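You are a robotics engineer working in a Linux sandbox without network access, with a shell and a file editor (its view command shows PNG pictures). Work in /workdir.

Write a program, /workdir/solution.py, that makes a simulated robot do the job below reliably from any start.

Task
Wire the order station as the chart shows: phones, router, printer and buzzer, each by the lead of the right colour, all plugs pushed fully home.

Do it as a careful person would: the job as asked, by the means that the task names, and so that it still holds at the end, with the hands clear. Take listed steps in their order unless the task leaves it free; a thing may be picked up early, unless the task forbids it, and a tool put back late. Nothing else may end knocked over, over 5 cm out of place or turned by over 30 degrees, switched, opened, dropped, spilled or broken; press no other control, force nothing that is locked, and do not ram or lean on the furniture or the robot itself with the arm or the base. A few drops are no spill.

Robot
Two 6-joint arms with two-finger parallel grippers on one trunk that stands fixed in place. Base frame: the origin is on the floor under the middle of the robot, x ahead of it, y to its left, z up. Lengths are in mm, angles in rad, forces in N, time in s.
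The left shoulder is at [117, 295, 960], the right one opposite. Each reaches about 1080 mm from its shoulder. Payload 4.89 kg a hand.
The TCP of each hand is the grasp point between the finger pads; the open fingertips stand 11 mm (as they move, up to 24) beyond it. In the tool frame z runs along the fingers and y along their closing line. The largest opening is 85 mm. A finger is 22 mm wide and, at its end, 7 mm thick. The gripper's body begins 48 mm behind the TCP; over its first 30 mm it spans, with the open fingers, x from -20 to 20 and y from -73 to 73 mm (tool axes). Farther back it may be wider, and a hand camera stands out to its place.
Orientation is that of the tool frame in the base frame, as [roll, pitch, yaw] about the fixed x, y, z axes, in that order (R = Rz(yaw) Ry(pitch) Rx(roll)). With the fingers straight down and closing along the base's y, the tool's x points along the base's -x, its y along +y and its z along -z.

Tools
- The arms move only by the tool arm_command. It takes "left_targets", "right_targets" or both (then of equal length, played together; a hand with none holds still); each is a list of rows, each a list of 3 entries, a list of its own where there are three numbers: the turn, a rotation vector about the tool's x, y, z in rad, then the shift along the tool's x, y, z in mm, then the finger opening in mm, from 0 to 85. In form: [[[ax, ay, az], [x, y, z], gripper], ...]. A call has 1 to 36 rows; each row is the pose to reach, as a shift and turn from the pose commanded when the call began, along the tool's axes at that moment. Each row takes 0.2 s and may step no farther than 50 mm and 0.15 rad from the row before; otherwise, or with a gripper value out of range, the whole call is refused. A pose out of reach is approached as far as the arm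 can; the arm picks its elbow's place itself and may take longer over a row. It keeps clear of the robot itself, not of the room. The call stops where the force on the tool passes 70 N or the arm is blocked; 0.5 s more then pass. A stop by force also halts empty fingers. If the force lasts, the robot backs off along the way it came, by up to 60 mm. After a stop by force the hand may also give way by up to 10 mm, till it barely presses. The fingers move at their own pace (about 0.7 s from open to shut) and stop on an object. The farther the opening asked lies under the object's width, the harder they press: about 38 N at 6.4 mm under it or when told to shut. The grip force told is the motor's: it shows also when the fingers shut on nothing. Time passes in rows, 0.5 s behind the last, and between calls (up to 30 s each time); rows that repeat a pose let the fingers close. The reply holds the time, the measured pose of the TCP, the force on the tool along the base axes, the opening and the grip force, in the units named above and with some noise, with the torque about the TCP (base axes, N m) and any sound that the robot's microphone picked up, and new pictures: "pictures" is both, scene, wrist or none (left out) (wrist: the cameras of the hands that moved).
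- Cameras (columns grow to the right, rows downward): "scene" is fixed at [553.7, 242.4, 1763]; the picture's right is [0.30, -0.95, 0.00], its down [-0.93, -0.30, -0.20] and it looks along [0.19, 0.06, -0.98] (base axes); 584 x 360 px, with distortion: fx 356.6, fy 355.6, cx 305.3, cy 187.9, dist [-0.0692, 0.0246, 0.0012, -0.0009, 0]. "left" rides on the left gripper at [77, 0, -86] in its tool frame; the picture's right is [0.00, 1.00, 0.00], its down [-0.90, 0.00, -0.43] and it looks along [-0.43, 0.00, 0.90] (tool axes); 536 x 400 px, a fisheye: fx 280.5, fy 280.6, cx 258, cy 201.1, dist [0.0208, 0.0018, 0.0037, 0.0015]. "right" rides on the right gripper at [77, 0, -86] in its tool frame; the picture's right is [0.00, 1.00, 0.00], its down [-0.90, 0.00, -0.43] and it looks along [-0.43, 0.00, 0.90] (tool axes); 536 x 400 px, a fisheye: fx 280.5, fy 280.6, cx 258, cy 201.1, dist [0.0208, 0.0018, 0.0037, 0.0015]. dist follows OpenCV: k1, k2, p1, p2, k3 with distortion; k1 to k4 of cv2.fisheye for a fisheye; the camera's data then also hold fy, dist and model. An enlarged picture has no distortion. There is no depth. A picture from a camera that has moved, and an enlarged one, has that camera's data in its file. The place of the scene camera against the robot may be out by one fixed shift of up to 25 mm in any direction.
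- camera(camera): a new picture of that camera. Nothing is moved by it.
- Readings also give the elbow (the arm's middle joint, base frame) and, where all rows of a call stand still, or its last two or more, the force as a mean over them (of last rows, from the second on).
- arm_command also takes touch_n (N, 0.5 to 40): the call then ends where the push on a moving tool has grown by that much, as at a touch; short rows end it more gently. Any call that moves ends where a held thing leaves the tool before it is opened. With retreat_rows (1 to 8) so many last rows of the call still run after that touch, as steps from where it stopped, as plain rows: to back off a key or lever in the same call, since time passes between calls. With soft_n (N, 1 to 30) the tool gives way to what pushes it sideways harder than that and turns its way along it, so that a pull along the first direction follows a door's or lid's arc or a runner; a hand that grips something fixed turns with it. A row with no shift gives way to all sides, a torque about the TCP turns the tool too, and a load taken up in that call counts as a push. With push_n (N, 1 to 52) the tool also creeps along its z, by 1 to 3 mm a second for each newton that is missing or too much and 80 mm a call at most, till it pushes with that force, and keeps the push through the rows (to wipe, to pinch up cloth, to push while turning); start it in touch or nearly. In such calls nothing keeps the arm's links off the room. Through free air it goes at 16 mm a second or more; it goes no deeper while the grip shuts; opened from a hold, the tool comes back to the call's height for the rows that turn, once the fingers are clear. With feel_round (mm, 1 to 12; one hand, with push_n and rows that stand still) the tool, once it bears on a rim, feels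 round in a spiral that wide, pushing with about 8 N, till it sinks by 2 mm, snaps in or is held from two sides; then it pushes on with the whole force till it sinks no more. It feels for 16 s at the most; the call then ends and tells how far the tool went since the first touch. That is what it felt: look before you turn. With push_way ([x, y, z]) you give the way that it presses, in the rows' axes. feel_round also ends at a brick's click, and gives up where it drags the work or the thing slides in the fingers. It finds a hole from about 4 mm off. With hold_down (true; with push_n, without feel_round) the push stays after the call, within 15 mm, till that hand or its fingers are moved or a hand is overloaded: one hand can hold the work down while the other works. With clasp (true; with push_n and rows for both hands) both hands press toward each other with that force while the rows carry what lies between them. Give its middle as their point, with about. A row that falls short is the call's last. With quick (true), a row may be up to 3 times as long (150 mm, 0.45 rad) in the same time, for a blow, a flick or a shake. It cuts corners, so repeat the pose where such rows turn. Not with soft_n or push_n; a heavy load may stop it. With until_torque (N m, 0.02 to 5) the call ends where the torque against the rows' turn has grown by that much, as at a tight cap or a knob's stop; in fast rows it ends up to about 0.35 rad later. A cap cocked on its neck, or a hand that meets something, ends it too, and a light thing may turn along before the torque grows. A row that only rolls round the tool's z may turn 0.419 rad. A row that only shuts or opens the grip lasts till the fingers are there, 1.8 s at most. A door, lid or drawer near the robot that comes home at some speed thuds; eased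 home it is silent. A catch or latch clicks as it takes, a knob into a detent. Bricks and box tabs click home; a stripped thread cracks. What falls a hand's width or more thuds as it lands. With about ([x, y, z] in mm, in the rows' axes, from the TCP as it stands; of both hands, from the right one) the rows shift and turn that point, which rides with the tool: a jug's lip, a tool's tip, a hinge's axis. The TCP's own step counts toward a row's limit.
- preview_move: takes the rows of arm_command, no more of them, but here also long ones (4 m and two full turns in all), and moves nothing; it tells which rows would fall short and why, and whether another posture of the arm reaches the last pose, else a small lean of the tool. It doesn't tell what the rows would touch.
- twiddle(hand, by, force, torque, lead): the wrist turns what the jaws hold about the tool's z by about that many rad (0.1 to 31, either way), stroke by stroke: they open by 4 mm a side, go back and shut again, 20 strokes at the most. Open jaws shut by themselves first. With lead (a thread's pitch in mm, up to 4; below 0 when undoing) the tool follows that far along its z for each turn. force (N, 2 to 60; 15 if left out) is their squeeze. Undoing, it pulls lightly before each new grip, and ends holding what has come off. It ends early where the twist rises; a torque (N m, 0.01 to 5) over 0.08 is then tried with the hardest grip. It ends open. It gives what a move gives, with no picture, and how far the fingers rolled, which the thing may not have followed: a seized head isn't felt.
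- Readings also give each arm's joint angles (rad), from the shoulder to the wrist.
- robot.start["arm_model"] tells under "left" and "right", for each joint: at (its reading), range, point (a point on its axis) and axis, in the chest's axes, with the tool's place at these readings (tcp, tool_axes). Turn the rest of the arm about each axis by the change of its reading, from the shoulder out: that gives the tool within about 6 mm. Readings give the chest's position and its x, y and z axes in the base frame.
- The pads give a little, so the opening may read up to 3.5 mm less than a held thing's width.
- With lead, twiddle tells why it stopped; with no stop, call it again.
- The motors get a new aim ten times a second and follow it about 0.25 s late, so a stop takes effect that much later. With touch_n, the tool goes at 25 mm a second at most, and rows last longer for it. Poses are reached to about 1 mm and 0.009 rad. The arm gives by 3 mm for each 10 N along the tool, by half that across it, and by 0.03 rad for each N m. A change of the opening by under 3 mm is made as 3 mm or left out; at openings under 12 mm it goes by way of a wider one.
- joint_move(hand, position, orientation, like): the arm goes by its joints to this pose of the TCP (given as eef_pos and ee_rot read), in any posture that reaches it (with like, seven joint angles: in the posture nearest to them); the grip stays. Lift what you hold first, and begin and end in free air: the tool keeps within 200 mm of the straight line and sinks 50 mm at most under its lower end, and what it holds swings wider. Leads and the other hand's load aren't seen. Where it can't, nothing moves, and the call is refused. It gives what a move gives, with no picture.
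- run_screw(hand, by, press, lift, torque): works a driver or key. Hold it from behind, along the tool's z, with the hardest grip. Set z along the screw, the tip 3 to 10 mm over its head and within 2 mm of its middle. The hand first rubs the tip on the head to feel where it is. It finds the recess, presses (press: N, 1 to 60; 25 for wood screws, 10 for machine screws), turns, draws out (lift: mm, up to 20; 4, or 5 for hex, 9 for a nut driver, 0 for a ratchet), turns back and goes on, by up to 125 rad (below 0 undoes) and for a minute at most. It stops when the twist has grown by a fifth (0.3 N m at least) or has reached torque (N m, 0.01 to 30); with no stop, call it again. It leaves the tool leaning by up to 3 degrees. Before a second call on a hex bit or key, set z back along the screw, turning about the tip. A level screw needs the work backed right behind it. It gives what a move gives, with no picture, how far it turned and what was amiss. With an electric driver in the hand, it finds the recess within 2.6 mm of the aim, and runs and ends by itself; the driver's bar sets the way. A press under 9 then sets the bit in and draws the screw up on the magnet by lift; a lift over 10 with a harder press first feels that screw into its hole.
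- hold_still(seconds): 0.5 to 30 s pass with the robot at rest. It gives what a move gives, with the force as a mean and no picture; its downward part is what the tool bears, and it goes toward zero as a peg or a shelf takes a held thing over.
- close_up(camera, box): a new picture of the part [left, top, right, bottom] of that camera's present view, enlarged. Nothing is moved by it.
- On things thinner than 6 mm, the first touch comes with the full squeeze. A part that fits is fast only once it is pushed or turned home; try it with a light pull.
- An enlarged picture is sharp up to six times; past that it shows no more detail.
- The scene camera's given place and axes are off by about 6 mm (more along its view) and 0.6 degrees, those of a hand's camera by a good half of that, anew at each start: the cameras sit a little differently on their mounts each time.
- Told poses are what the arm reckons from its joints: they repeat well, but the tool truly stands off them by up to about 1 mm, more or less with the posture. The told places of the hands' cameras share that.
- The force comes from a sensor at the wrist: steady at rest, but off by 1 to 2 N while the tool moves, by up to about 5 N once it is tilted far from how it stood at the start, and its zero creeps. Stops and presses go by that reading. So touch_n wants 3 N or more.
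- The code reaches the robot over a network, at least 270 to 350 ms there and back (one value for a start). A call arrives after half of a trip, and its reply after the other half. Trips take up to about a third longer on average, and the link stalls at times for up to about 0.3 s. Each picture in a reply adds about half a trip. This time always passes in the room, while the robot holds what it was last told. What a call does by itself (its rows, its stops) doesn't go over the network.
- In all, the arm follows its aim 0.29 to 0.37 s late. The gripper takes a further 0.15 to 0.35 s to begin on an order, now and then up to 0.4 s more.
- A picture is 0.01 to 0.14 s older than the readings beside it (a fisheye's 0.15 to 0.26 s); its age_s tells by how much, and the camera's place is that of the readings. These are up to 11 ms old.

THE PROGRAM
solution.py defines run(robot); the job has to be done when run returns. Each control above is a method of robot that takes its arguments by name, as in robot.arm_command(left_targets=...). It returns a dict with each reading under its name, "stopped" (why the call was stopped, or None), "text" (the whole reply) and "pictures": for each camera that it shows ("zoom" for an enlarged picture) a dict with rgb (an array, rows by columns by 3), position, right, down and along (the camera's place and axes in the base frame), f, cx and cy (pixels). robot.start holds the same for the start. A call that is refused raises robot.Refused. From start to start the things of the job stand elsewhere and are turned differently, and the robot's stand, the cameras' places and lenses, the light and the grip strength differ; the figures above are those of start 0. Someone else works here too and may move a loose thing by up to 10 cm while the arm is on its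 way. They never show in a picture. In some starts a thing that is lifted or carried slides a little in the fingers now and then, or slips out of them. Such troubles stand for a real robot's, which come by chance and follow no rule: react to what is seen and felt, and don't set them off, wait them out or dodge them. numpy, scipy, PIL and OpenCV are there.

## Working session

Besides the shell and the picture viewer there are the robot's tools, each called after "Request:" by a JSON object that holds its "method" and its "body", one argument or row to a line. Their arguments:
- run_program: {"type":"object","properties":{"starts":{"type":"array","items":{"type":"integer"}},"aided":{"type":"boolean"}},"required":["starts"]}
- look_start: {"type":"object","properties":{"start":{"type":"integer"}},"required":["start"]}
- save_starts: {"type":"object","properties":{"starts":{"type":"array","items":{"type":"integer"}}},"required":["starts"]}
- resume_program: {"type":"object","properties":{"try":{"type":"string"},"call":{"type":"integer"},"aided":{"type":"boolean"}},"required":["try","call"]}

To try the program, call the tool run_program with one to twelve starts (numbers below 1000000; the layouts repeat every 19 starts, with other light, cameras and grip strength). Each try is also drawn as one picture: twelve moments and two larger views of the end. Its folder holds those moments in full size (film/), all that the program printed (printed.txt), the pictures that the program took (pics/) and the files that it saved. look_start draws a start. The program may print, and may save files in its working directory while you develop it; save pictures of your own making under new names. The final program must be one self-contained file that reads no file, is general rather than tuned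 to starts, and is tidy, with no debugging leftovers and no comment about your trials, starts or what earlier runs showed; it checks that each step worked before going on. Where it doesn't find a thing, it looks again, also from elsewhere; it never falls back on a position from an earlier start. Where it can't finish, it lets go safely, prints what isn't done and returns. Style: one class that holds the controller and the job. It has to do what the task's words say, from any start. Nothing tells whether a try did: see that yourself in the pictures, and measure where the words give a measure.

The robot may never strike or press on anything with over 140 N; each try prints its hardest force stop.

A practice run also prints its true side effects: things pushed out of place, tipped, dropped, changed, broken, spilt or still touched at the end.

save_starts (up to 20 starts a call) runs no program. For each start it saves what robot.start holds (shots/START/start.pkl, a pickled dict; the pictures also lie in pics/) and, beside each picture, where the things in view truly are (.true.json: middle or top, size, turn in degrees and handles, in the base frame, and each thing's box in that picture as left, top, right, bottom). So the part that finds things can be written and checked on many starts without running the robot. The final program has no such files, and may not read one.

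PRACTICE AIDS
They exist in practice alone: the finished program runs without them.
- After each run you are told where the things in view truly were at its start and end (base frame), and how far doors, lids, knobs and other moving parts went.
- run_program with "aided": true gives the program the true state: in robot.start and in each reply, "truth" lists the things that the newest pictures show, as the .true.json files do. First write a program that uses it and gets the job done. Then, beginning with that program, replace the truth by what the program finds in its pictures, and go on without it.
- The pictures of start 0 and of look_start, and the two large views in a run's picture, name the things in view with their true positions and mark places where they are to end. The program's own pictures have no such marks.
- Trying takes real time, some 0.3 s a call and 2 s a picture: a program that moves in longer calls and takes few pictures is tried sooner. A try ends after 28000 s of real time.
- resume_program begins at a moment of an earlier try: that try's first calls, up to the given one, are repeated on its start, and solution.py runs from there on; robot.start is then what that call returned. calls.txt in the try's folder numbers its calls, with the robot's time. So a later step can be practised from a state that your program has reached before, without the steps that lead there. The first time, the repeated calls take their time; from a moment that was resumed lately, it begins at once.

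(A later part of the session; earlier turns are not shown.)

```bash
cd /workdir && cat src/d_maps* src/e_class*
```

```text
def place_lying(view, plug):
    """A plug's exact place in a close view: flat on the counter, unless the view shows it propped up."""
    free = fit_plug([view], plug, (1.8, 2.5, 3.0, 0.15, 0.1, 0.1), 4.0)
    _, roll, pitch = free.angles
    if free.place[2] - free.size[1] / 2 > 2.2 or abs(roll) > 0.14 or abs(pitch) > 0.12:
        return free
    flat = replace(plug, place=np.r_[free.place[:2], free.size[1] / 2], axes=rot("z", free.angles[0]))
    return fit_plug([view], flat, (3, 3, 0.25, 0.03, 0.02, 0.1))


def free_spots(view, wish, radius, wanted=32.0):
    """Places on the counter round a wished one, those with most bare counter about them first."""
    xs, ys = (np.arange(-radius - 50, radius + 50.5, 2.0) + v for v in wish[:2])
    labels, _ = plan_view(view, xs, ys, 2.0)
    bare = cv2.morphologyEx((labels == TABLE).astype(np.uint8), cv2.MORPH_OPEN, np.ones((2, 2), np.uint8))
    free = 2.0 * cv2.distanceTransform(np.pad(bare, 1), cv2.DIST_L2, 3)[1:-1, 1:-1]
    places = grid(xs, ys, 0)[:, :, 0]
    away = np.linalg.norm(places[..., :2] - wish[:2], axis=-1)
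    fair = (away < radius) & (abs(places[..., 0] + 132) < 48)
    return places[fair][np.argsort(away[fair] / 12 - np.minimum(free[fair], wanted))]


def crowding(views, plug):
    """A function that tells which share of the fingers' way down beside a plug leads may take up."""
    along, out, levels = np.arange(-56, 56.5, 2), np.arange(2, 14, 1.5), np.arange(2.0, 48, 4)
    across = np.r_[out + plug.size[0] / 2, -out - plug.size[0] / 2]
    points = (plug.place * [1, 1, 0] + grid(along, across, levels) @ rot("z", plug.angles[0]).T).reshape(len(along), -1, 3)
    bare, shown = np.zeros(points.shape[:-1], bool), np.zeros(points.shape[:-1], bool)
    for view in views:
        pixels = project(view, points)
        seen = in_sight(view, points, pixels)
        bare |= seen & (sample(view["paints"], pixels, OTHER, smooth=False) == TABLE)
        shown |= seen
    taken = (shown & ~bare).reshape(len(along), len(across), len(levels))

    def share(shift, play, low, high=50):
        part = taken[abs(along - shift) <= 12.5][:, np.tile(out < play + 9, 2)]
        return part[..., (levels > low) & (levels < high)].mean((0, 1)).max()

    return share


UP = np.array([0, 0, 1.0, 0, 0, 0])
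UPRIGHT = np.diag([-1.0, 1.0, -1.0])   # the tool's axes with the fingers straight down


def pose_of(place, axes):
    """The pose of fingertips at a place, with the given tool axes."""
    return np.r_[place, Rotation.from_matrix(axes @ UPRIGHT).as_euler("ZXY") * [1, 1, -1]]


def back_off(pose, distance):
    """A pose drawn back along the fingers."""
    return pose - np.r_[distance * tool_axes(pose)[:, 2], 0, 0, 0]


def in_hand(plug, pose):
    """A plug of the station's frame as the hand at a pose has it."""
    axes = tool_axes(pose)
    return replace(plug, place=(plug.place - pose[:3]) @ axes, axes=axes.T @ plug.axes)


def in_room(held, pose):
    """A held plug in the station's frame, with the hand at a pose."""
    axes = tool_axes(pose)
    return replace(held, place=pose[:3] + axes @ held.place, axes=axes @ held.axes)


def holding(held, tip, yaw=0.0, roll=0.0):
    """The pose that brings a held plug's tip to a place, level and pointing along yaw."""
    axes = rot("ZX", [yaw, roll]) @ held.axes.T
    return pose_of(tip - axes @ held.tip, axes)


def squared(held):
    """A held plug as the shut pads set it: midway between them, in line with them and rolled halfway flat."""
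    along = held.axes[:, 0] * [1, 0, 1] / np.hypot(held.axes[0, 0], held.axes[2, 0])
    across = held.axes[:, 1] + [0, np.sign(held.axes[1, 1]), 0]
    across -= along * (across @ along)
    across /= np.linalg.norm(across)
    return replace(held, place=held.place * [1, 0, 1], axes=np.stack([along, across, np.cross(along, across)], 1))


@dataclass
class Grasp:
    """A way to take a plug: the fingers come down at landing, slide along the plug and shut at pose."""
    cost: float
    hand: str
    pose: np.ndarray
    landing: np.ndarray
    opening: float


class Wiring:
    """Moves the hands, looks with their cameras and wires the station."""

    def __init__(self, robot):
        self.robot = robot
        self.reply = robot.start
        self.hands = ("left", "right")
        self.aim = {hand: self.reading(hand) for hand in self.hands}
        self.opening = {hand: 85.0 for hand in self.hands}
        self.station = {}
        self.mount_error = {hand: np.zeros(6) for hand in self.hands}
        self.lens, self.arm = {}, {}
        for hand in self.hands:
            place, axes = self.reading(hand)
            view = view_of(robot.start["pictures"][hand])
            self.lens[hand] = dict(view, position=(view["position"] - place) @ axes, axes=view["axes"] @ axes)
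            self.arm[hand] = self.arm_measures(robot.start, hand)
        self.hand = None          # the hand at work; the other one is parked
        self.sightings = {}       # for each surveyed hand, the sockets that its camera saw
        self.seated = set()       # the sockets that hold their plugs
        self.loose = []           # the loose plugs, as they were seen last
        self.failed = []          # poses at which a grasp did not work
        self.moved = dict.fromkeys(CHART, 0)   # for each colour, how often a plug was to be moved aside

    # ---- Frames and reach

    @staticmethod
    def arm_measures(start, hand):
        """The arm's base point, its sideways offset and the lengths of its links."""
        model = start["arm_model"][hand]
        point, across = np.array(model["point"]), np.array(model["axis"][1])
        flat = point - np.outer(point @ across, across)
        tool = np.array(model["axis"][6])
        wrist = point[6] + tool * ((point[5] - point[6]) @ tool)
        return dict(base=start["chest position"] + point[0] @ np.array(start["chest axes"]),
                    offset=(wrist - point[0]) @ across, tool=np.linalg.norm(wrist - model["tcp"]),
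                    wrist=np.linalg.norm(wrist - point[5]),
                    span=np.linalg.norm(flat[3] - flat[1]) + np.linalg.norm(flat[4] - flat[3]))

    def reading(self, hand):
        """The measured place and axes of the TCP in the base frame."""
        return np.array(self.reply[hand + "_eef_pos"], float), rot("xyz", self.reply[hand + "_ee_rot"])

    def to_base(self, hand, pose):
        station = self.station[hand]
        turn, axes = rot("z", station[3]), tool_axes(pose)
        return station[:3] + turn @ (pose[:3] - FINGERTIP * axes[:, 2]), turn @ axes

    def to_pose(self, hand, place, axes):
        station = self.station[hand]
        turn = rot("z", -station[3])
        return pose_of(turn @ (place + FINGERTIP * axes[:, 2] - station[:3]), turn @ axes)

    def pose(self):
        return self.to_pose(self.hand, *self.reading(self.hand))

    def force(self):
        return rot("z", -self.station[self.hand][3]) @ self.reply[self.hand + "_force"]

    def gap(self):
        return self.reply[self.hand + "_opening"]

    def posture(self, hand, pose):
        """How much reach the arm has to spare at a pose, and the way the arm then points."""
        arm = self.arm[hand]
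        place, axes = self.to_base(hand, pose)
        wrist = place - arm["tool"] * axes[:, 2] - arm["base"]
        way = np.arctan2(wrist[1], wrist[0]) - np.arcsin(np.clip(arm["offset"] / np.hypot(*wrist[:2]), -1, 1))
        link = np.cross(axes[:, 2], heading(way + np.pi / 2))
        wrist = wrist - arm["wrist"] * link / np.linalg.norm(link)
        distance = np.hypot(wrist @ heading(way), wrist[2])
        return min(arm["span"] - distance, distance - 150), way - self.station[hand][3]

    def spare_reach(self, hand, pose):
        spare, way = self.posture(hand, pose)
        return spare if abs(wrap(pose[3] - way)) < 2.85 else -100.0

    def obstacles(self, but=None):
        """The devices, the surrounds and the seated plugs as boxes."""
        return DEVICES + SURROUNDS + [(socket_place(name) - [HOUSING + BOOT, 8.5, 6], socket_place(name) + [0, 8.5, 6])
                                      for name in self.seated if name != but]

    def room(self, pose, points, but=None):
        """How far the hand's points stay from all obstacles at a pose."""
        return clearance(pose[:3] + points @ tool_axes(pose).T, self.obstacles(but))

    # ---- Moving

    def send(self, targets, **options):
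        """Plays TCP targets of the base frame as the rows of one call; tells why it stopped, if it did."""
        hand = self.hand
        place, axes = self.aim[hand]
        rows = [[Rotation.from_matrix(axes.T @ turn).as_rotvec().tolist(), ((to - place) @ axes).tolist(),
                 float(self.opening[hand])] for to, turn in targets]
        self.reply = self.robot.arm_command(**{hand + "_targets": rows}, **options)
        still = len(rows) > 2 and np.allclose(targets[-3][0], targets[-1][0]) and np.allclose(targets[-3][1], targets[-1][1])
        settled = still and np.linalg.norm(self.reply[hand + "_force"]) < 4
        fell_short = self.reply["stopped"] or "commanded pose" in self.reply["text"]
        if fell_short and "touch_n" not in options: note("  SHORT", self.reply["stopped"], self.pose().round(2), self.reply["text"][:200].replace("\n", " ")) #D
        self.aim[hand] = self.reading(hand) if fell_short or settled else targets[-1]
        return self.reply["stopped"]

    def steps(self, poses, stride):
        """Poses in small steps from the hand's aim through the given ones, within the wrist's range."""
        path = [self.to_pose(self.hand, *self.aim[self.hand])] + [np.array(pose, float) for pose in poses]
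        for pose in path:
            way = self.posture(self.hand, pose)[1]
            pose[3] = way + wrap(pose[3] - way)
        out = []
        for a, b in zip(path, path[1:]):
            turn = np.linalg.norm((b - a)[3:])
            count = max(1, int(np.ceil(max((np.linalg.norm((b - a)[:3]) + FINGERTIP * turn) / stride, turn / 0.13))))
            out += [a + (b - a) * k / count for k in range(1, count + 1)]
        return out

    def move(self, *poses, stride=45.0, opening=None, rest=0, **options):
        """Moves through poses, then rests for some rows; tells why it stopped, if it did."""
        if opening is not None:
            self.opening[self.hand] = opening
        path = self.steps(poses, stride) if poses else [self.to_pose(self.hand, *self.aim[self.hand])]
        path += [path[-1]] * rest
        for part in np.array_split(path, -(-len(path) // (22 if np.ptp(np.array(path)[:, 3]) > 2.6 else 36))):
            stopped = self.send([self.to_base(self.hand, pose) for pose in part], **options)
            if stopped:
                return stopped
        return None

    def travel(self, goal, opening=None, stride=45.0, rest=1):
        """Goes to a pose by a way that stays over the leads and clear of the devices."""
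        here, routes = self.pose(), []
        points = hand_points(max(self.gap(), opening or 0))
        for back, height in ((0, 60), (-90, 60), (-120, 90), (-120, 150), (-150, 230)):
            over = [np.r_[min(pose[0], back or pose[0]), pose[1], max(pose[2], height), pose[3:]] for pose in (here, goal)]
            route = [np.r_[here[:2], over[0][2:]], *over, np.r_[goal[:2], over[1][2:]], goal]
            route = [b for a, b in zip([here] + route, route) if abs(a - b).max() > 0.01] or [goal]
            routes.append((min(self.room(pose, points) for pose in self.steps(route, 20)), route))
            if routes[-1][0] > min(10, self.room(here, points) - 0.5, self.room(goal, points) - 0.5):
                break
        return self.move(*max(routes, key=lambda route: route[0])[1], stride=stride, opening=opening, rest=rest)

    def park(self):
        """Takes the hand up and back, between its own shoulder and the counter."""
        yaw = self.station[self.hand][3]
        place = self.arm[self.hand]["base"] + 390 * heading(yaw) + [0, 0, 150]
        home = self.to_pose(self.hand, place, rot("z", yaw) @ UPRIGHT)
        if np.linalg.norm(self.pose()[:3] - home[:3]) > 20:
            self.travel(home, rest=0)

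    def workers(self):
        """The hands that have some of the station on their own side, the one at work first."""
        def inward(hand):
            side = np.sign(self.arm[hand]["base"][1])
            return min(-side * self.to_base(hand, np.r_[socket_place(name), 0, 0, 0])[0][1] for name in SOCKETS)

        return sorted((hand for hand in self.hands if inward(hand) < 150), key=lambda hand: hand != self.hand)

    def use(self, hand):
        """Makes a hand the one at work; False if it has yet to survey the station and fails to."""
        if hand != self.hand:
            self.hand = self.hands[1 - self.hands.index(hand)]
            self.park()
            self.hand = hand
        return hand in self.sightings or self.survey()

    # ---- Looking

    @staticmethod
    def corrected(view, mount_error, station):
        """A view of the base frame with its camera's mount corrected, in the station's frame."""
        turn = rot("z", station[3])
        position = view["position"] + mount_error[:3] @ view["axes"]
        axes = Rotation.from_rotvec(mount_error[3:]).as_matrix().T @ view["axes"]
        return dict(view, position=(position - station[:3]) @ turn, axes=axes @ turn, raw=view)

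    def look(self, middle, radius):
        """An enlarged picture of what lies within radius of a point."""
        hand, lens = self.hand, self.lens[self.hand]
        place, axes = self.reading(hand)
        camera = dict(lens, position=place + axes @ lens["position"], axes=lens["axes"] @ axes.T)
        camera = self.corrected(camera, self.mount_error[hand], self.station[hand])
        rows, columns = camera["rgb"].shape[:2]
        half = camera["f"] * np.arctan(radius / np.linalg.norm(middle - camera["position"]))
        centre = np.clip(project(camera, middle), half / 2, [columns - half / 2, rows - half / 2])
        box = np.clip([*(centre - half), *(centre + half)], 0, [columns, rows] * 2)
        picture = self.robot.close_up(camera=hand, box=[int(round(v)) for v in box])["pictures"]["zoom"]
        view = self.corrected(view_of(picture), self.mount_error[hand], self.station[hand])
        view.update(pose=self.pose(), opening=self.gap(), paints=paints(view["rgb"]))
        return dict(view, fingers=hand_mask(view))

    def vantage(self, hand, target, distance, ways, margin=12.0):
        """The first pose that is free and within reach, of those that look at a target in the given ways.

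        A way is the yaw along which the camera looks, the slope by which it looks down, and the hand's tilt.
        """
        points = hand_points(85)
        for (yaw, slope, tilt), extra in itertools.product(ways, (0, 20, 40, 70)):
            pose = np.array([0, 0, 0, yaw, 0, tilt], float)
            camera = target + (distance + extra) * (np.array([0, 0, np.sin(slope)]) - np.cos(slope) * heading(yaw))
            pose[:3] = camera - tool_axes(pose) @ (self.lens[hand]["position"] - [0, 0, FINGERTIP])
            if self.spare_reach(hand, pose) > 12 and self.room(pose, points) > margin and pose[2] > 30:
                return pose
        return None

    def from_above(self, hand, target, distance, slope=1.5):
        """A pose to look down on a target from, as steeply as the arm's reach allows."""
        way = self.posture(hand, np.r_[target, 0, 0, 0])[1]
        return self.vantage(hand, target, distance, [(yaw, slope - lean, lean + 1.5 - slope)
                                                     for lean in (0, 0.15, 0.3, 0.45) for yaw in (0, way)])

    def fit_station(self):
        """Fits the station's place and the camera's mount to all that the hand has seen and felt."""
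        hand, record = self.hand, self.sightings[self.hand]

        def misses(x):
            out = [(x[:4] - record["rough"]) / [15, 15, 15, 0.02], x[4:] / [3, 3, 3, 0.005, 0.005, 0.005],
                   (x[2] - np.array(record["counter"])) / 0.05]
            for raw, name, pixel in record["holes"]:
                view = self.corrected(raw, x[4:], x[:4])
                scale = np.linalg.norm(socket_place(name) - view["position"]) / view["f"]
                out.append((project(view, socket_place(name)) - pixel) * scale / 0.3)
            return np.concatenate(out)

        fit = least_squares(misses, np.r_[self.station[hand], self.mount_error[hand]], loss="soft_l1",
                            x_scale=[1, 1, 1, .002, 1, 1, 1, .005, .005, .005])
        self.station[hand], self.mount_error[hand] = fit.x[:4], fit.x[4:]
        return 0.3 * np.sqrt(np.mean(fit.fun[10:] ** 2)) if record["holes"] else np.inf

    def survey(self):
        """Finds the station's exact place from its sockets and the counter's height by touch; False if it can't."""
        hand, row = self.hand, list(SOCKETS)
        search = 10 if self.sightings else 30
        record = self.sightings[hand] = dict(rough=self.station[hand].copy(), holes=[], counter=[])
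        spare = [self.spare_reach(hand, np.r_[socket_place(name) - [70, 0, 0], 0, 0, 0.25]) for name in row]
        first = next((i for i in (3, 6, 8) if min(spare[i:i + 2]) > 30), 9)
        group, pair = row[first:first + (4 if first == 3 else 3)], row[first:first + 2]
        within = [name for name, reach in zip(row, spare) if reach > 0] or pair
        sights = [(group, 260, (0, 0.7, 0.25), search), (group, 230, (0.7, 0.65, 0.25), search * 0.8),
                  (pair, 170, (-0.7, 0.55, 0.2), 7), (pair, 160, (0, 0.35, 0.5), 4), (pair, 170, (0, 0.8, -0.1), 4),
                  (within[:1], 190, (0, 0.55, 0.3), 6), (within[-1:], 190, (0, 0.55, 0.3), 6)]
        for count, (names, distance, way, search) in enumerate(sights):
            middle = np.mean([socket_place(name) for name in names], 0)
            pose = self.vantage(hand, middle, distance, [way, (way[0] / 2, way[1], way[2] + 0.15)], min(search + 8, 29))
            if pose is not None:
                self.travel(pose, opening=85, rest=2)
                view = self.look(middle, abs(socket_place(names[0]) - middle)[1] + search + 14)
                found = find_holes(view, names, search, 1 + search / 8)
                record["holes"] += [(view["raw"], name, project(view, place)) for name, place in found.items()]
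            error = self.fit_station()
            note("  sight", count, pose is not None, len(record["holes"]), round(error, 2)) #D
            if error > 0.8 or len(record["holes"]) < min(2 * count + 2, 8):
                self.station[hand], self.mount_error[hand] = self.sightings.pop(hand)["rough"], np.zeros(6)
                return False
        middle = np.array([-110, SOCKETS[pair[0]][1], 0.0])
        self.travel(self.from_above(hand, middle, 350, 1.33), rest=2)
        spot = free_spots(self.look(middle, 165), middle, 90)[0]
        self.travel(np.r_[spot[:2], 14, 0, 0, 0], opening=20, rest=2)
        if self.move(np.r_[spot[:2], -6, 0, 0, 0], stride=1.0, touch_n=4) and self.pose()[2] < 3.5:
            record["counter"].append(self.station[hand][2] + self.pose()[2])
        note("  touch", self.pose().round(2), record["counter"]) #D
        self.move(self.pose() + 60 * UP)
        self.fit_station()
        note("survey", hand, round(self.fit_station(), 2), self.station[hand].round(3), self.mount_error[hand].round(3)) #D
        if len(self.sightings) == 1:
            self.station = {other: self.station[hand].copy() for other in self.hands}
        return True
```

```bash
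cd /workdir && cat src/f_job* dev.py mk.sh lg.sh show.py
```

```text
    # ---- Finding plugs

    def overview(self, y, x=-105.0):
        """Looks over a stretch of the counter and notes the loose plugs on it; gives the view and these plugs."""
        middle = np.array([x, y, 0.0])
        hand = next((hand for hand in self.workers() if self.from_above(hand, middle, 360, 1.31) is not None), None)
        if hand is None or not self.use(hand):
            return None, []
        self.travel(self.from_above(hand, middle, 360, 1.31), opening=85, rest=2)
        view, plugs = self.look(middle, 165), []
        for colour, ends in CHART.items():
            kinds = sorted({SOCKETS[name][0] for name in ends if name not in self.seated})
            for spot, yaw in spot_plugs(view, colour, middle, 175) if kinds else ():
                if not any(np.hypot(*(spot - socket_place(name)[:2] - [4, 0])) < 22 for name in ends if name in self.seated):
                    plugs.append(read_plug([view], colour, kinds, spot, yaw))
        plugs = [plug for plug in plugs if plug.fit > 0.42]
        self.loose = plugs + [old for old in self.loose if abs(old.place - middle).max() > 140
                              and all(np.linalg.norm(old.place - plug.place) > 12 for plug in plugs)]
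        return view, plugs

    def find(self, colour, shift):
        """The loose plugs of a lead, each with the view that shows it; shift moves the search along the row."""
        ends = [name for name in CHART[colour] if name not in self.seated]
        known = [plug.place[1] for plug in self.loose if plug.colour == colour]
        near = np.clip(np.mean(known or [SOCKETS[name][1] for name in ends]) + shift, -400, 440)
        places = sorted(np.unique(np.clip(np.arange(-4, 5) * 220 + near, -400, 440)), key=lambda y: abs(y - near - 1))
        found = []
        for place in [(y,) for y in places] + [(440, 40)]:
            view, plugs = self.overview(*place)
            found += [(plug, view) for plug in plugs if plug.colour == colour
                      and all(np.linalg.norm(plug.place - other.place) > 12 for other, _ in found)]
            if len(found) >= len(ends):
                break
        return sorted(found, key=lambda item: -item[0].fit)[:len(ends)]

    def inspect(self, rough, view):
        """A plug's place from a close look down on it, or None if it isn't there; and the views that show it."""
        pose = self.from_above(self.hand, rough.place, 215)
        if pose is None:
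            return rough, [view]
        self.travel(pose, rest=2)
        close = self.look(rough.place, 58)
        plug = read_plug([close], rough.colour, [rough.kind], rough.place[:2], rough.angles[0])
        note("  seen", say(plug)) #D
        return plug if plug.fit > 0.45 else None, [close, view]

    # ---- Taking a plug and laying it down

    def grasp_options(self, plug, views, exact):
        """Ways to take a plug, with no regard to the devices; exact asks for those fit for plugging it in."""
        (width, height), (yaw, roll, pitch) = plug.size, plug.angles
        crowded = crowding(views, plug)
        turns = (0,) if exact else (0, np.pi)
        tilts = (0.2, 0.32, 0.08, 0.45, 0.55) if exact else (0.0, 0.2, -0.2, 0.45, -0.45, 0.65)
        shifts = (-3, -7, 0) if exact else (0, -8, 7, 13, -14)
        for play in (5.0, 3.0):
            points = hand_points(width + 2 * play)
            ways = []
            for turn, tilt, lean in itertools.product(turns, tilts, (0, 0.12, -0.12, 0.24, -0.24, 0.36, -0.36)):
                angles = [yaw + turn, lean + np.cos(turn) * np.clip(roll, -0.25, 0.25), tilt + np.cos(turn) * pitch]
                axes = tool_axes([0, 0, 0, *angles])
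                cost = 3 * abs(lean) + 2 * abs(tilt - tilts[0]) + 0.3 * bool(turn) + (5 - play) / 5
                ways.append((cost, angles, axes[:, 2] / -axes[2, 2], (points @ axes[2]).min()))
            for shift, raised in itertools.product(shifts, (0, 3.2)):
                middle = plug.place + shift * plug.axes[:, 0]
                landings = sorted((25 * crowded(shift + slide, play, raised) + abs(shift - shifts[0]) / 12 + bool(slide)
                                   * (0.3 + abs(slide - 8) / 40 + 6 * crowded(shift, play, raised, 12)), slide)
                                  for slide in (0, 10, 20, 30, -12, -24))
                for (cost, angles, down, lowest), (extra, slide) in itertools.product(ways, landings[:3]):
                    tips = max(middle[2] - height / 2 + 2.0, 0.3 + raised - lowest)
                    covered = height / 2 + middle[2] - tips
                    if covered >= (4.0 if exact else 2.5):
                        pose = np.r_[middle + down * (middle[2] - tips), angles]
                        yield Grasp(cost + extra + max(7 - covered, 0) / 3, self.hand, pose,
                                    pose + np.r_[slide * heading(yaw), 0, 0, 0], width + 2 * play)

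    def best_grasp(self, plug, views, name=None, hands=None):
        """The best way to take a plug, with a name for that socket; None if there is none."""
        best, points, blocked = None, {}, set()
        for grasp in sorted(self.grasp_options(plug, views, name is not None), key=lambda grasp: grasp.cost):
            if best and grasp.cost >= best.cost:
                break
            if grasp.opening not in points:
                points[grasp.opening] = hand_points(grasp.opening)
            key = (grasp.opening, *grasp.pose)
            if key in blocked or self.room(grasp.pose, points[grasp.opening]) < 2.0:
                blocked.add(key)
                continue
            poses = [back_off(pose, distance) for pose in (grasp.pose, grasp.landing) for distance in (0, 20, 46)]
            room = min(self.room(pose, points[grasp.opening]) for pose in poses)
            if name:
                home = holding(squared(in_hand(plug, grasp.pose)), socket_place(name) + [KINDS[plug.kind]["pin"][0], 0, 0])
                room = min(room, self.room(home, points[grasp.opening]) + 1.5)
                poses.append(home + [12, 0, 0, 0, 0, 0])
            tried = sum(abs(old - grasp.landing)[:3].max() < 4 and abs(wrap(old - grasp.landing)[3:]).max() < 0.15
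                        for old in self.failed)
            for hand in (hands or self.workers()) if room >= 2.0 else ():
                spare = min(self.spare_reach(hand, pose) for pose in poses)
                cost = grasp.cost + max(6 - room, 0) / 5 + max(30 - spare, 0) / 25 + 1.5 * tried + 1.5 * (hand != self.hand)
                if spare > 8 and (best is None or cost < best.cost):
                    best = replace(grasp, cost=cost, hand=hand)
        note("  grasp for", name, best and (round(best.cost, 2), best.hand, best.pose.round(2), round(np.linalg.norm(best.landing - best.pose)), best.opening)) #D
        return best

    def take(self, plug, views, grasp, name=None):
        """Grips a plug and lifts it; gives it as the hand has it, or None with the hand open and clear."""
        if not self.use(grasp.hand):
            return None
        self.travel(back_off(grasp.landing, 46), opening=grasp.opening, rest=2)
        close = self.look(plug.place, 34)
        plug = place_lying(close, plug)
        note("  hover", say(plug)) #D
        grasp = self.best_grasp(plug, views + [close], name, [self.hand]) if plug.fit > 0.4 else None
        if grasp is None:
            self.failed.append(self.pose() + np.r_[46 * tool_axes(self.pose())[:, 2], 0, 0, 0])
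            return None
        self.move(back_off(grasp.landing, 46), opening=grasp.opening, stride=15)
        before = self.force() #D
        stopped = self.move(grasp.landing, grasp.pose, stride=5, rest=1, touch_n=7)
        short = self.pose() - grasp.pose
        note("  down", bool(stopped), short[:3].round(1), (self.force() - before).round(1)) #D
        if stopped and short[2] < 2.5:
            stopped = self.move(self.pose() + UP, grasp.pose + (short[2] + 1) * UP, stride=5, rest=1, touch_n=7)
        if not stopped:
            self.move(opening=0, rest=1)
            held = squared(in_hand(plug, self.pose()))
            note("  grip", self.gap(), plug.size[0], self.reply[self.hand + "_finger_force"], (self.force() - before).round(1)) #D
            if -2.0 < self.gap() - plug.size[0] < 1.4 + 3 * abs(grasp.pose[4]):
                self.move(back_off(self.pose(), 40), stride=12)
                if self.has(held):
                    self.loose = [old for old in self.loose if np.linalg.norm(old.place - plug.place) > 12]
                    return held
            self.move(opening=grasp.opening, rest=1)
        self.failed.append(grasp.landing)
        self.move(back_off(self.pose(), 50), stride=15)
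        return None

    def has(self, held):
        return self.gap() > held.size[0] - 2.5

    def lay_down(self, held, view, wish, away_from=np.inf):
        """Puts a held plug flat on a free spot near a wished one, and draws the hand away."""
        opening, yaw = held.size[0] + 8, in_room(held, self.pose()).angles[0]
        roll = 0.9 * (-1) ** self.moved[held.colour] * held.on_side
        points = hand_points(opening)
        spots = [spot for spot in free_spots(view, wish, 50) if abs(spot[1] - away_from) > 45]
        for spot, turned in itertools.product(spots[:600:20], (yaw, yaw / 2, 0)):
            tip = spot + [0, 0, held.size[1] / 2] + heading(turned) * np.linalg.norm(held.tip - held.place)
            pose = holding(held, tip, turned, roll)
            pose[2] = max(pose[2] + 0.5, 1.0 - (points @ tool_axes(pose)[2]).min())
            if self.room(pose, points) > 6 and self.spare_reach(self.hand, pose) > 20:
                break
        else:
            pose = self.pose() - max(in_room(held, self.pose()).place[2] - held.size[1], 0) * UP
        note("  lay", pose.round(2)) #D
        self.travel(back_off(pose, 45), stride=25, rest=0)
        if self.has(held):
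            self.move(pose, stride=5, rest=1, touch_n=5)
        self.loose.append(in_room(held, self.pose()))
        self.move(opening=opening, rest=1)
        self.move(back_off(self.pose(), 50), stride=15)

    def move_aside(self, plug, views, grasp, away_from=np.inf):
        """Draws a plug out to where the hand has more room for it."""
        self.moved[plug.colour] += 1
        held = self.take(plug, views, grasp)
        if held is not None:
            x, y = plug.place[:2] + 55 * plug.axes[:2, 0] * [0, 1]
            self.lay_down(held, views[-1], np.array([np.clip(x - 25, -160, -90), np.clip(y, -420, 440), 0]), away_from)

    # ---- Plugging in

    def carry(self, held, goal, anchor):
        """Brings a held plug to a pose; high, where its lead must first come out from under wired ones."""
        here = self.pose()
        if any(goal[1] < SOCKETS[name][1] < here[1] for name in self.seated if name not in CHART[held.colour]):
            for height, y in itertools.product((370, 320, 260, 200), (anchor + 20, min(anchor, 300))):
                top = np.r_[-95, min(y, 440), height, goal[3:]]
                if self.spare_reach(self.hand, top) > 15:
                    span = 0.65 * (top[1] - goal[1])
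                    over = np.r_[-95, top[1] - span, np.sqrt(max(height ** 2 - span ** 2, 130 ** 2)), goal[3:]]
                    note("  high", top[:3].round(), over[:3].round()) #D
                    self.move(back_off(here, 60), top, over, goal + 50 * UP, stride=30)
                    break
        if self.has(held):
            self.travel(goal, stride=25, rest=2)

    def check_grip(self, held):
        """A held plug as the camera now shows it; None where it has gone."""
        if not self.has(held):
            return None
        guess = in_room(held, self.pose())
        view = self.look(guess.place - 3 * guess.axes[:, 0], 32)
        plug = fit_plug([view], guess, (2, 1, 0.6, 0.12, 0.03, 0.008))
        if plug.fit < 0.5:
            plug = max(plug, fit_plug([view], guess, (5, 1, 3, 0.15, 0.2, 0.008), 7.0), key=lambda plug: plug.fit)
        note("  held", say(plug), "moved", (plug.place - guess.place).round(1), np.degrees(plug.angles - guess.angles).round(1)) #D
        return in_hand(plug, self.pose()) if plug.fit > 0.25 else held

    def press(self, held, aim, force):
        """Pushes a held plug along a socket's axis with a force; gives how deep its tip went and if it clicked."""
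        stopped = self.move(holding(held, aim + [KINDS[held.kind]["pin"][0] + 14, 0, 0]), stride=1.5, touch_n=force)
        clicked = "snap" in self.reply["text"]
        if not stopped:
            self.move(self.pose(), rest=1)
        note("  press", force, bool(stopped), clicked, (in_room(held, self.pose()).tip - aim).round(1), self.force().round(1)) #D
        return in_room(held, self.pose()).tip[0], clicked

    def let_go(self, held):
        """Opens the fingers round a plug and draws them away."""
        self.move(opening=held.size[0] + 8, rest=1)
        self.move(back_off(self.pose(), 45), stride=15)

    def plug_in(self, held, name, anchor):
        """Pushes a held plug home in a socket and lets go; lays it down where it won't go in."""
        hole, length = socket_place(name), KINDS[held.kind]["pin"][0]
        self.carry(held, holding(held, hole + [-65, 0, 18]), anchor)
        held = self.check_grip(held)
        if held is None:
            return
        self.move(holding(held, hole + [-35, 0, 0]), holding(held, hole + [-19, 0, 0]), stride=12, rest=2)
        hole = find_holes(self.look(hole, 16), [name], 3, 0.5).get(name, hole)
        note("  hole", name, (hole - socket_place(name)).round(2)) #D
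        offsets = [(0, 0), (0, -1.3), (0, 1.3), (1.2, 0), (-1.2, 0)]
        for count in range(len(offsets)):
            aim = hole + [0, *offsets[count]]
            self.move(holding(held, aim - [3, 0, 0]), stride=8, rest=2)
            depth, clicked = self.press(held, aim, 24)
            if clicked and self.has(held):
                depth, _ = self.press(held, aim, 16)
                if depth > length - 3:
                    self.let_go(held)
                    self.seated.add(name)
                    return
            if count == 0 and 0.9 < abs(depth - 0.7) < 5:
                # The front stopped the tip off its reckoned place: the plug sits elsewhere along the line of sight.
                offsets.insert(1, (0, np.clip(0.7 - depth, -3.5, 3.5)))
            self.move(holding(held, aim - [22, 0, 0]), stride=4, rest=2)
            held = self.check_grip(held)
            if held is None:
                return
        wish = np.array([-120, hole[1], 0])
        self.move(holding(held, hole + [-60, 0, 10]), holding(held, hole + [-50, 0, 110]), stride=25, rest=2)
        self.lay_down(held, self.look(wish, 110), wish)

    def push_again(self, plug, name):
        """Takes a plug that stands out of its socket and pushes it home."""
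        plug = replace(plug, place=socket_place(name) * [0, 1, 1] + plug.place * [1, 0, 0], axes=np.eye(3))
        pose = np.r_[plug.place - [6, 0, plug.size[1] / 2 - 2], 0, 0, 0.2]
        self.travel(back_off(pose, 45), opening=plug.size[0] + 12, rest=2)
        if not self.move(pose, stride=5, rest=1, touch_n=7):
            self.move(opening=0, rest=1)
            held = squared(in_hand(plug, self.pose()))
            if self.has(held) and self.press(held, socket_place(name), 24)[1]:
                self.press(held, socket_place(name), 16)
        self.let_go(plug)

    # ---- The job

    def next_ends(self, colour, found):
        """The loose plugs of a lead with their views and sockets, in the order that leaves the lead uncrossed."""
        ends = [name for name in CHART[colour] if name not in self.seated]
        if len(found) == 1:
            return [(*found[0], next(name for name in ends if SOCKETS[name][0] == found[0][0].kind))]
        (a, _), (b, _) = found
        if SOCKETS[ends[0]][0] != SOCKETS[ends[1]][0]:
            if a.kind == b.kind:
                return self.next_ends(colour, found[:1])
            swap = a.kind != SOCKETS[ends[0]][0]
        else:
            swap = np.cross(a.axes[:, 0] + b.axes[:, 0], a.place - b.place)[2] + 0.2 * (a.place - b.place)[1] > 0
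        right, left = found[::-1] if swap else found
        pairs = [(*right, ends[0]), (*left, ends[1])]
        return pairs[::-1] if SOCKETS[ends[1]][1] > right[0].place[1] + 40 else pairs

    def clear_before(self, name, colour):
        """Moves another lead's plug from under a socket; False if none is in the way that can be moved."""
        y = SOCKETS[name][1]

        def in_the_way(plugs):
            return [plug for plug in plugs if plug.colour != colour and self.moved[plug.colour] < 4
                    and plug.place[0] > -72 and abs(plug.place[1] - y) < 34]

        if in_the_way(self.loose):
            view, plugs = self.overview(y + 40)
            for rough in in_the_way(plugs):
                note("  in the way", rough.colour, say(rough)) #D
                plug, views = self.inspect(rough, view)
                grasp = plug and self.best_grasp(plug, views)
                if grasp:
                    self.move_aside(plug, views, grasp, y)
                    return True
        return False

    def work_on(self, rough, view, name, anchor):
        """Plugs one end in, or else makes that easier; False if nothing could be tried."""
        if self.clear_before(name, rough.colour):
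            return True
        plug, views = self.inspect(rough, view)
        if plug is None:
            return False
        exact = None if plug.on_side else self.best_grasp(plug, views, name)
        detour = 1.5 + self.moved[plug.colour]
        if exact is None or exact.cost > detour:
            loose = self.best_grasp(plug, views)
            if loose and (exact is None or loose.cost + detour < exact.cost):
                self.move_aside(plug, views, loose)
                return True
        if exact is None:
            return False
        held = self.take(plug, views, exact, name)
        if held is not None:
            self.plug_in(held, name, anchor)
        return True

    def wire(self, colour):
        """Works on one lead until both its ends are in or it makes no headway."""
        idle = 0
        for _ in range(9):
            if self.seated.issuperset(CHART[colour]) or idle > 1:
                return
            found = self.find(colour, 70 * idle)
            note(colour, round(self.reply["time_s"]), [say(plug) for plug, _ in found]) #D
            ys = [SOCKETS[name][1] for name in CHART[colour] if name in self.seated]
            for plug, view, name in self.next_ends(colour, found) if found else ():
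                others = [other.place[1] for other, _ in found if other is not plug]
                if self.work_on(plug, view, name, (ys + others + [plug.place[1]])[0]):
                    break
            else:
                idle += 1

    def review(self):
        """Looks at all plugs that were pushed in; drops the missing from the list and gives those that stand out."""
        seen = {}
        for y in (-270, -30, 240):
            view, _ = self.overview(y)
            for colour, name in ((colour, name) for colour, ends in CHART.items() for name in ends):
                if view and name in self.seated and abs(SOCKETS[name][1] - y) < 125:
                    guess = Plug(colour, SOCKETS[name][0], socket_place(name) - [HOUSING / 2, 0, 0], np.eye(3))
                    fits = [fit_plug([view], guess.shifted(np.array([out, 0, 0, 0, 0, 0])), (4, 1.5, 0.3, 0.03, 0.03, 0.15), 4.0)
                            for out in (0, -7)]
                    seen[name] = max(fits + [seen.get(name, guess)], key=lambda plug: plug.fit)
        note("review", [(name, (plug.place - socket_place(name) + [14, 0, 0]).round(1)[:2].tolist(), round(plug.fit, 2)) for name, plug in seen.items()]) #D
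        self.seated -= {name for name, plug in seen.items() if plug.fit < 0.2}
        seen = {name: plug for name, plug in seen.items() if name in self.seated}
        usual = np.median([plug.place[0] for plug in seen.values()] + [-HOUSING / 2])
        return {name: plug for name, plug in seen.items() if plug.place[0] < usual - 2.4}

    def begin(self):
        """Finds the station and surveys it, looking again from the hand's new place if need be."""
        views = [view_of(picture) for picture in self.robot.start["pictures"].values()]
        for _ in range(3):
            place, _ = locate_station(views)
            self.station = {hand: place.copy() for hand in self.hands}
            charger = np.r_[socket_place("charger 2"), 0, 0, 0.25]
            if self.use(max(self.workers(), key=lambda hand: self.spare_reach(hand, charger))):
                return True
            self.travel(np.array([-200.0, 0, 300, 0, 0, 0]), rest=2)
            views = [view_of(self.robot.camera(camera=name)["pictures"][name]) for name in ("scene", self.hand)]
        return False

    def run(self):
        """Does the job and gives the sockets that are left without a plug fully home."""
        if not self.begin():
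            return list(SOCKETS)
        for y in (300, 20):
            self.overview(y)
        for rounds_left in (3, 2, 1, 0):
            for colour in CHART:
                self.wire(colour)
            standing_out = self.review()
            if not standing_out and len(self.seated) == len(SOCKETS):
                break
            for name, plug in standing_out.items() if rounds_left else ():
                self.push_again(plug, name)
        self.park()
        return [name for name in SOCKETS if name not in self.seated or name in standing_out]


import os, pickle, time, builtins
np.set_printoptions(suppress=True, linewidth=200)
LOG = open('log.txt', 'w')
def note(*w):
    builtins.print(*w, file=LOG, flush=True)
def say(p):
    return f"{p.kind}{' SIDE' if p.on_side else ''} {p.place.round(1)} {np.degrees(p.angles).round(0)} {p.fit:.2f}"
class Dev(Wiring):
    n = 0
    def look(self, middle, radius):
        v = super().look(middle, radius)
        Dev.n += 1
        keep = {k: x for k, x in v.items() if k not in ('raw', 'paints', 'fingers', 'rgb')}
        keep['jpg'] = cv2.imencode('.jpg', v['rgb'][..., ::-1], [cv2.IMWRITE_JPEG_QUALITY, 97, cv2.IMWRITE_JPEG_SAMPLING_FACTOR, cv2.IMWRITE_JPEG_SAMPLING_FACTOR_444])[1]
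        state = dict(seated=set(self.seated), station=self.station, mount_error=self.mount_error, arm=self.arm, offset=getattr(self, 'offset', 0), lens={h: {k: x for k, x in l.items() if k != 'rgb'} for h, l in self.lens.items()})
        with open(f'v{Dev.n:03d}.pkl', 'wb') as f: pickle.dump(dict(keep, hand=self.hand, middle=middle, radius=radius, time=self.reply['time_s'], **state), f)
        LOG.write(f'[{Dev.n}]')
        return v

def run(robot):
    t0 = time.time(); w = Dev(robot); left = None
    try: left = w.run()
    except Exception:
        import traceback; note(traceback.format_exc()); print(traceback.format_exc()[-600:])
    note('END', left, w.reply['time_s'], 'real', round(time.time() - t0), 'cpu', round(time.process_time()))
    print('missing', left, 'real', round(time.time() - t0))
cat src/a_head.py src/b_holes.py src/c_plugs.py src/d_*.py src/e_class.py src/f_*.py > lib.py
cat lib.py dev.py > solution.py
# usage: lg.sh RUN [from-pattern] [to-pattern] [width]
sed -e 's/np.float64//g; s/array//g; s/  */ /g; s/\[ /[/g; s/ \]/]/g; s/ ,/,/g; s/grasp for/G/; s/\.\([] ,]\)/\1/g' -e "s/'left'/L/; s/'right'/R/; s/[()',]//g" runs/$1/log.txt | sed -n "/${2:-.}/,/${3:-ZZZ}/p" | grep -v 'sight\|hole \|press 16 True False\|^left\|^right\|^chest\|^time_s\|^heard\|^stopped\|review\| seen ' | cut -c1-${4:-130}
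import sys
from viz import *
def load(run,n):
    v=pickle.load(open(f'runs/{run}/v{n:03d}.pkl','rb')); v['rgb']=cv2.imdecode(v['jpg'],1)[...,::-1].copy(); v['paints']=paints(v['rgb']); v['fingers']=hand_mask(v); return v
if __name__=='__main__':
    cols,scale=int(sys.argv[1]),float(sys.argv[2]); ims=[];lab=[]
    for a in sys.argv[3:]:
        if 'start' in a: run=a; continue
        v=load(run,int(a)); ims.append((255*(v['rgb'][...,::-1]/255.)**0.75).astype(np.uint8)); lab.append(run.split('start')[1]+':'+a)
    mont(ims,cols,'v/a.png',scale,lab)
```

Request:
{"method": "resume_program", "body": {
  "try": "009_start4",
  "call": 47,
  "aided": true
}}

```text
start 4: the program ran to its end; ended at 177 s after 36 calls; force stops 0; side effects: none; picture: runs/010_start4/film.png
truly, at the start (base frame, mm): green lead middle [850.0, 502.0, 742.0]; green plug middle [811.0, 627.0, 745.0], turned 40.0 degrees; green plug middle [777.0, 598.0, 744.0], turned 40.0 degrees; yellow lead middle [646.0, 400.0, 740.0]; yellow plug middle [726.0, 502.0, 745.0], turned -28.0 degrees; yellow plug middle [686.0, 521.0, 744.0], turned -28.0 degrees; pink lead middle [791.0, 153.0, 742.0]; pink plug middle [830.0, 276.0, 745.0], turned -8.0 degrees; pink plug middle [786.0, 281.0, 744.0], turned -8.0 degrees; black lead middle [678.0, 179.0, 742.0]; black plug middle [746.0, 289.0, 746.0], turned -22.0 degrees; black plug middle [705.0, 305.0, 746.0], turned -22.0 degrees; blue lead middle [755.0, -158.0, 742.0]; blue plug middle [821.0, -46.0, 746.0], turned -22.0 degrees; blue plug middle [780.0, -29.0, 746.0], turned -22.0 degrees; white lead middle [685.0, -146.0, 742.0]
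truly, at the end (base frame, mm): green lead middle [850.0, 502.0, 742.0]; green plug middle [811.0, 627.0, 745.0], turned 40.0 degrees; green plug middle [777.0, 598.0, 744.0], turned 40.0 degrees; yellow lead middle [646.0, 400.0, 740.0]; yellow plug middle [726.0, 502.0, 745.0], turned -28.0 degrees; yellow plug middle [686.0, 521.0, 744.0], turned -28.0 degrees; pink lead middle [791.0, 153.0, 742.0]; pink plug middle [830.0, 276.0, 745.0], turned -8.0 degrees; pink plug middle [786.0, 281.0, 744.0], turned -8.0 degrees; black lead middle [678.0, 179.0, 742.0]; black plug middle [746.0, 289.0, 746.0], turned -22.0 degrees; black plug middle [705.0, 305.0, 746.0], turned -22.0 degrees; blue lead middle [751.0, -160.0, 742.0]; blue plug middle [800.0, -45.0, 746.0], turned -12.0 degrees; blue plug middle [776.0, -28.0, 746.0], turned -20.0 degrees; white lead middle [698.0, -158.0, 750.0]
```

```bash
cd /workdir && cat runs/010_start4/log.txt | cut -c1-200; ls runs/010_start4 | head -30; python3 show.py 4 0.6 010_start4 1 2 3 4 5 6 7
```

```text
[1][2]  seen lan SIDE [ -43.9 -292.8    7.4] [68.  4.  3.] 0.70
opt [ -33.94 -292.78   16.      0.      0.      0.1 ] 11.9
touch False [ 0.4 -0.5 -2.8  0.   0.  -0. ] [ 0.2 -0.2  0.4]
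press [ 0.4 -0.2  0.7]
drag 10 [ 0.5 -0.3 -1.1] [-9.6 -1.  -3.   0.   0.   0. ]
drag 25 [ 1.  -0.5  0. ] [-24.6  -0.6  -2.8   0.    0.    0. ]
[3][4]  seen lan SIDE [ -48.4 -292.7    7.4] [69.  3.  3.] 0.69
opt [ -42.18 -292.71   16.77    1.57   -0.25    0.  ] 4.1
touch False [ 0.4 -0.2 -3.6 -0.   0.  -0. ] [1.  0.4 1. ]
press [0.9 0.4 1. ]
drag 10 [3.  1.4 3.2] [-9.1 -0.5 -3.9 -0.  -0.  -0. ]
drag 25 [0.5 1.1 0.1] [-24.4  -0.9  -3.8  -0.    0.   -0. ]
[5][6]  seen lan SIDE [ -59.8 -292.1    7.4] [74.  3.  3.] 0.70
opt [ -49.86 -292.12   16.01    0.      0.      0.1 ] 24.2
touch False [ 0.5 -0.5 -3.  -0.   0.   0. ] [0.6 0.1 1. ]
press [0.8 0.1 2.2]
drag 10 [0.8 0.2 3. ] [-9.  -0.7 -2.8 -0.   0.   0. ]
drag 25 [ 0.5 -0.3  0. ] [-24.5  -0.9  -4.3  -0.   -0.    0. ]
[7]['jack [-178.3 -262.2    5.3] [73. -0.  1.] 0.93', 'lan [ -65.  -292.4    5.8] [78. -5. -1.] 0.74', 'lan [ -89.5 -275.5    5.7] [69. -8. -2.] 0.73']
END ['charger 1', 'charger 12 V', 'charger 2', 'charger 3', 'green phone', 'pink phone', 'printer BELL', 'printer LAN', 'router 12 V', 'router LAN', 'yellow phone'] 176.3 real 91
calls.txt
film
film.png
log.txt
pics
printed.txt
solution.py
v001.pkl
v002.pkl
v003.pkl
v004.pkl
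v005.pkl
v006.pkl
v007.pkl
```

Request:
{"method": "resume_program", "body": {
  "try": "009_start0",
  "call": 219,
  "aided": true
}}

```text
start 0: the program ran to its end; ended at 548 s after 36 calls; force stops 0; side effects: none; picture: runs/011_start0/film.png
truly, at the start (base frame, mm): green lead middle [765.0, 518.0, 742.0]; green plug middle [795.0, 638.0, 745.0], turned 24.0 degrees; green plug middle [755.0, 619.0, 744.0], turned 24.0 degrees; yellow lead middle [639.0, 493.0, 742.0]; yellow plug middle [691.0, 611.0, 745.0], turned -14.0 degrees; yellow plug middle [648.0, 621.0, 744.0], turned -14.0 degrees; pink lead middle [762.0, 224.0, 743.0]; pink plug middle [739.0, 352.0, 745.0], turned 18.0 degrees; pink plug middle [701.0, 335.0, 745.0], turned 20.0 degrees; black lead middle [739.0, 303.0, 743.0]; black plug middle [767.0, 428.0, 746.0], turned 1.0 degrees; black plug middle [723.0, 431.0, 746.0], turned -4.0 degrees; blue lead middle [725.0, -25.0, 742.0]; blue plug middle [774.0, 96.0, 746.0], turned -12.0 degrees; blue plug middle [731.0, 105.0, 746.0], turned -12.0 degrees; white lead middle [639.0, -2.0, 742.0]
truly, at the end (base frame, mm): green lead middle [753.0, 519.0, 742.0]; green plug middle [742.0, 640.0, 745.0], turned 35.0 degrees; green plug middle [742.0, 614.0, 744.0], turned 36.0 degrees; yellow lead middle [693.0, 454.0, 760.0]; yellow plug middle [800.0, 325.0, 780.0], turned -90.0 degrees; yellow plug middle [799.0, 583.0, 780.0], turned -90.0 degrees; pink lead middle [723.0, 375.0, 761.0]; pink plug middle [800.0, 405.0, 780.0], turned -90.0 degrees; pink plug middle [799.0, 491.0, 780.0], turned -90.0 degrees; black lead middle [720.0, 272.0, 756.0]; black plug middle [801.0, 222.0, 780.0],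 turned -90.0 degrees; black plug middle [800.0, 285.0, 779.0], turned -90.0 degrees; blue lead middle [676.0, 143.0, 758.0]; blue plug middle [802.0, 102.0, 780.0], turned -90.0 degrees; blue plug middle [802.0, 174.0, 780.0], turned -90.0 degrees; white lead middle [676.0, 14.0, 759.0]
```

```bash
cd /workdir && cat runs/011_start0/log.txt | cut -c1-200;  python3 show.py 4 0.55 011_start0 1 2 3 4 5 6 7 010_start4 2
```

```text
[1][2]  seen usb-a [-19.6 293.    4.7] [114.  -1.   2.] 0.94
opt [ -9.66 292.97  10.76   0.     0.     0.1 ] 1.0
opt [ -9.95 292.97  12.39   0.     0.     0.25] 4.2
touch True [ 0.3 -0.1 -0.2  0.  -0.   0. ] [ 0.   0.8 -0.1]
press [-0.2  0.4  1.9]
drag 10 [1.5 0.9 1.4] [-9.6  0.7 -0.3  0.  -0.   0. ]
drag 25 [1.5 0.2 2.2] [-23.9  -0.2   0.1  -0.   -0.    0. ]
[3][4]  seen usb-a [-37.8 293.6   4.7] [117.  -0.   1.] 0.95
opt [-31.52 293.57  11.53   1.57  -0.25   0.  ] 21.2
touch True [-0.2  0.2 -1.2  0.   0.  -0. ] [ 0.5 -0.2  0.8]
press [ 0.4 -0.2  2.7]
drag 10 [1.3 1.  2.2] [-9.8  0.1 -1.3  0.  -0.  -0. ]
drag 25 [2.1 0.1 2.6] [-24.8   0.   -0.9   0.   -0.   -0. ]
[5][6]  seen usb-a [-54.4 294.    4.9] [122.   1.   1.] 0.87
opt [-44.43 294.01  10.98   0.     0.     0.1 ] 20.4
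touch True [ 0.2 -0.  -0.4 -0.  -0.  -0. ] [ 0.4 -0.6  0.2]
press [-0.5 -1.   3.4]
drag 10 [ 3.  -0.5  4.1] [-9.6  0.2 -0.7 -0.  -0.   0. ]
drag 25 [ 3.  -1.1  4.4] [-24.2   0.2  -0.5  -0.   -0.    0. ]
[7]['usb-a [-72.2 294.4   4.8] [125.  -2.   1.] 0.69', 'usb-c [-73.5 270.7   4.3] [125.  -3.   2.] 0.75']
END ['charger 2', 'green phone'] 547.4 real 107
```

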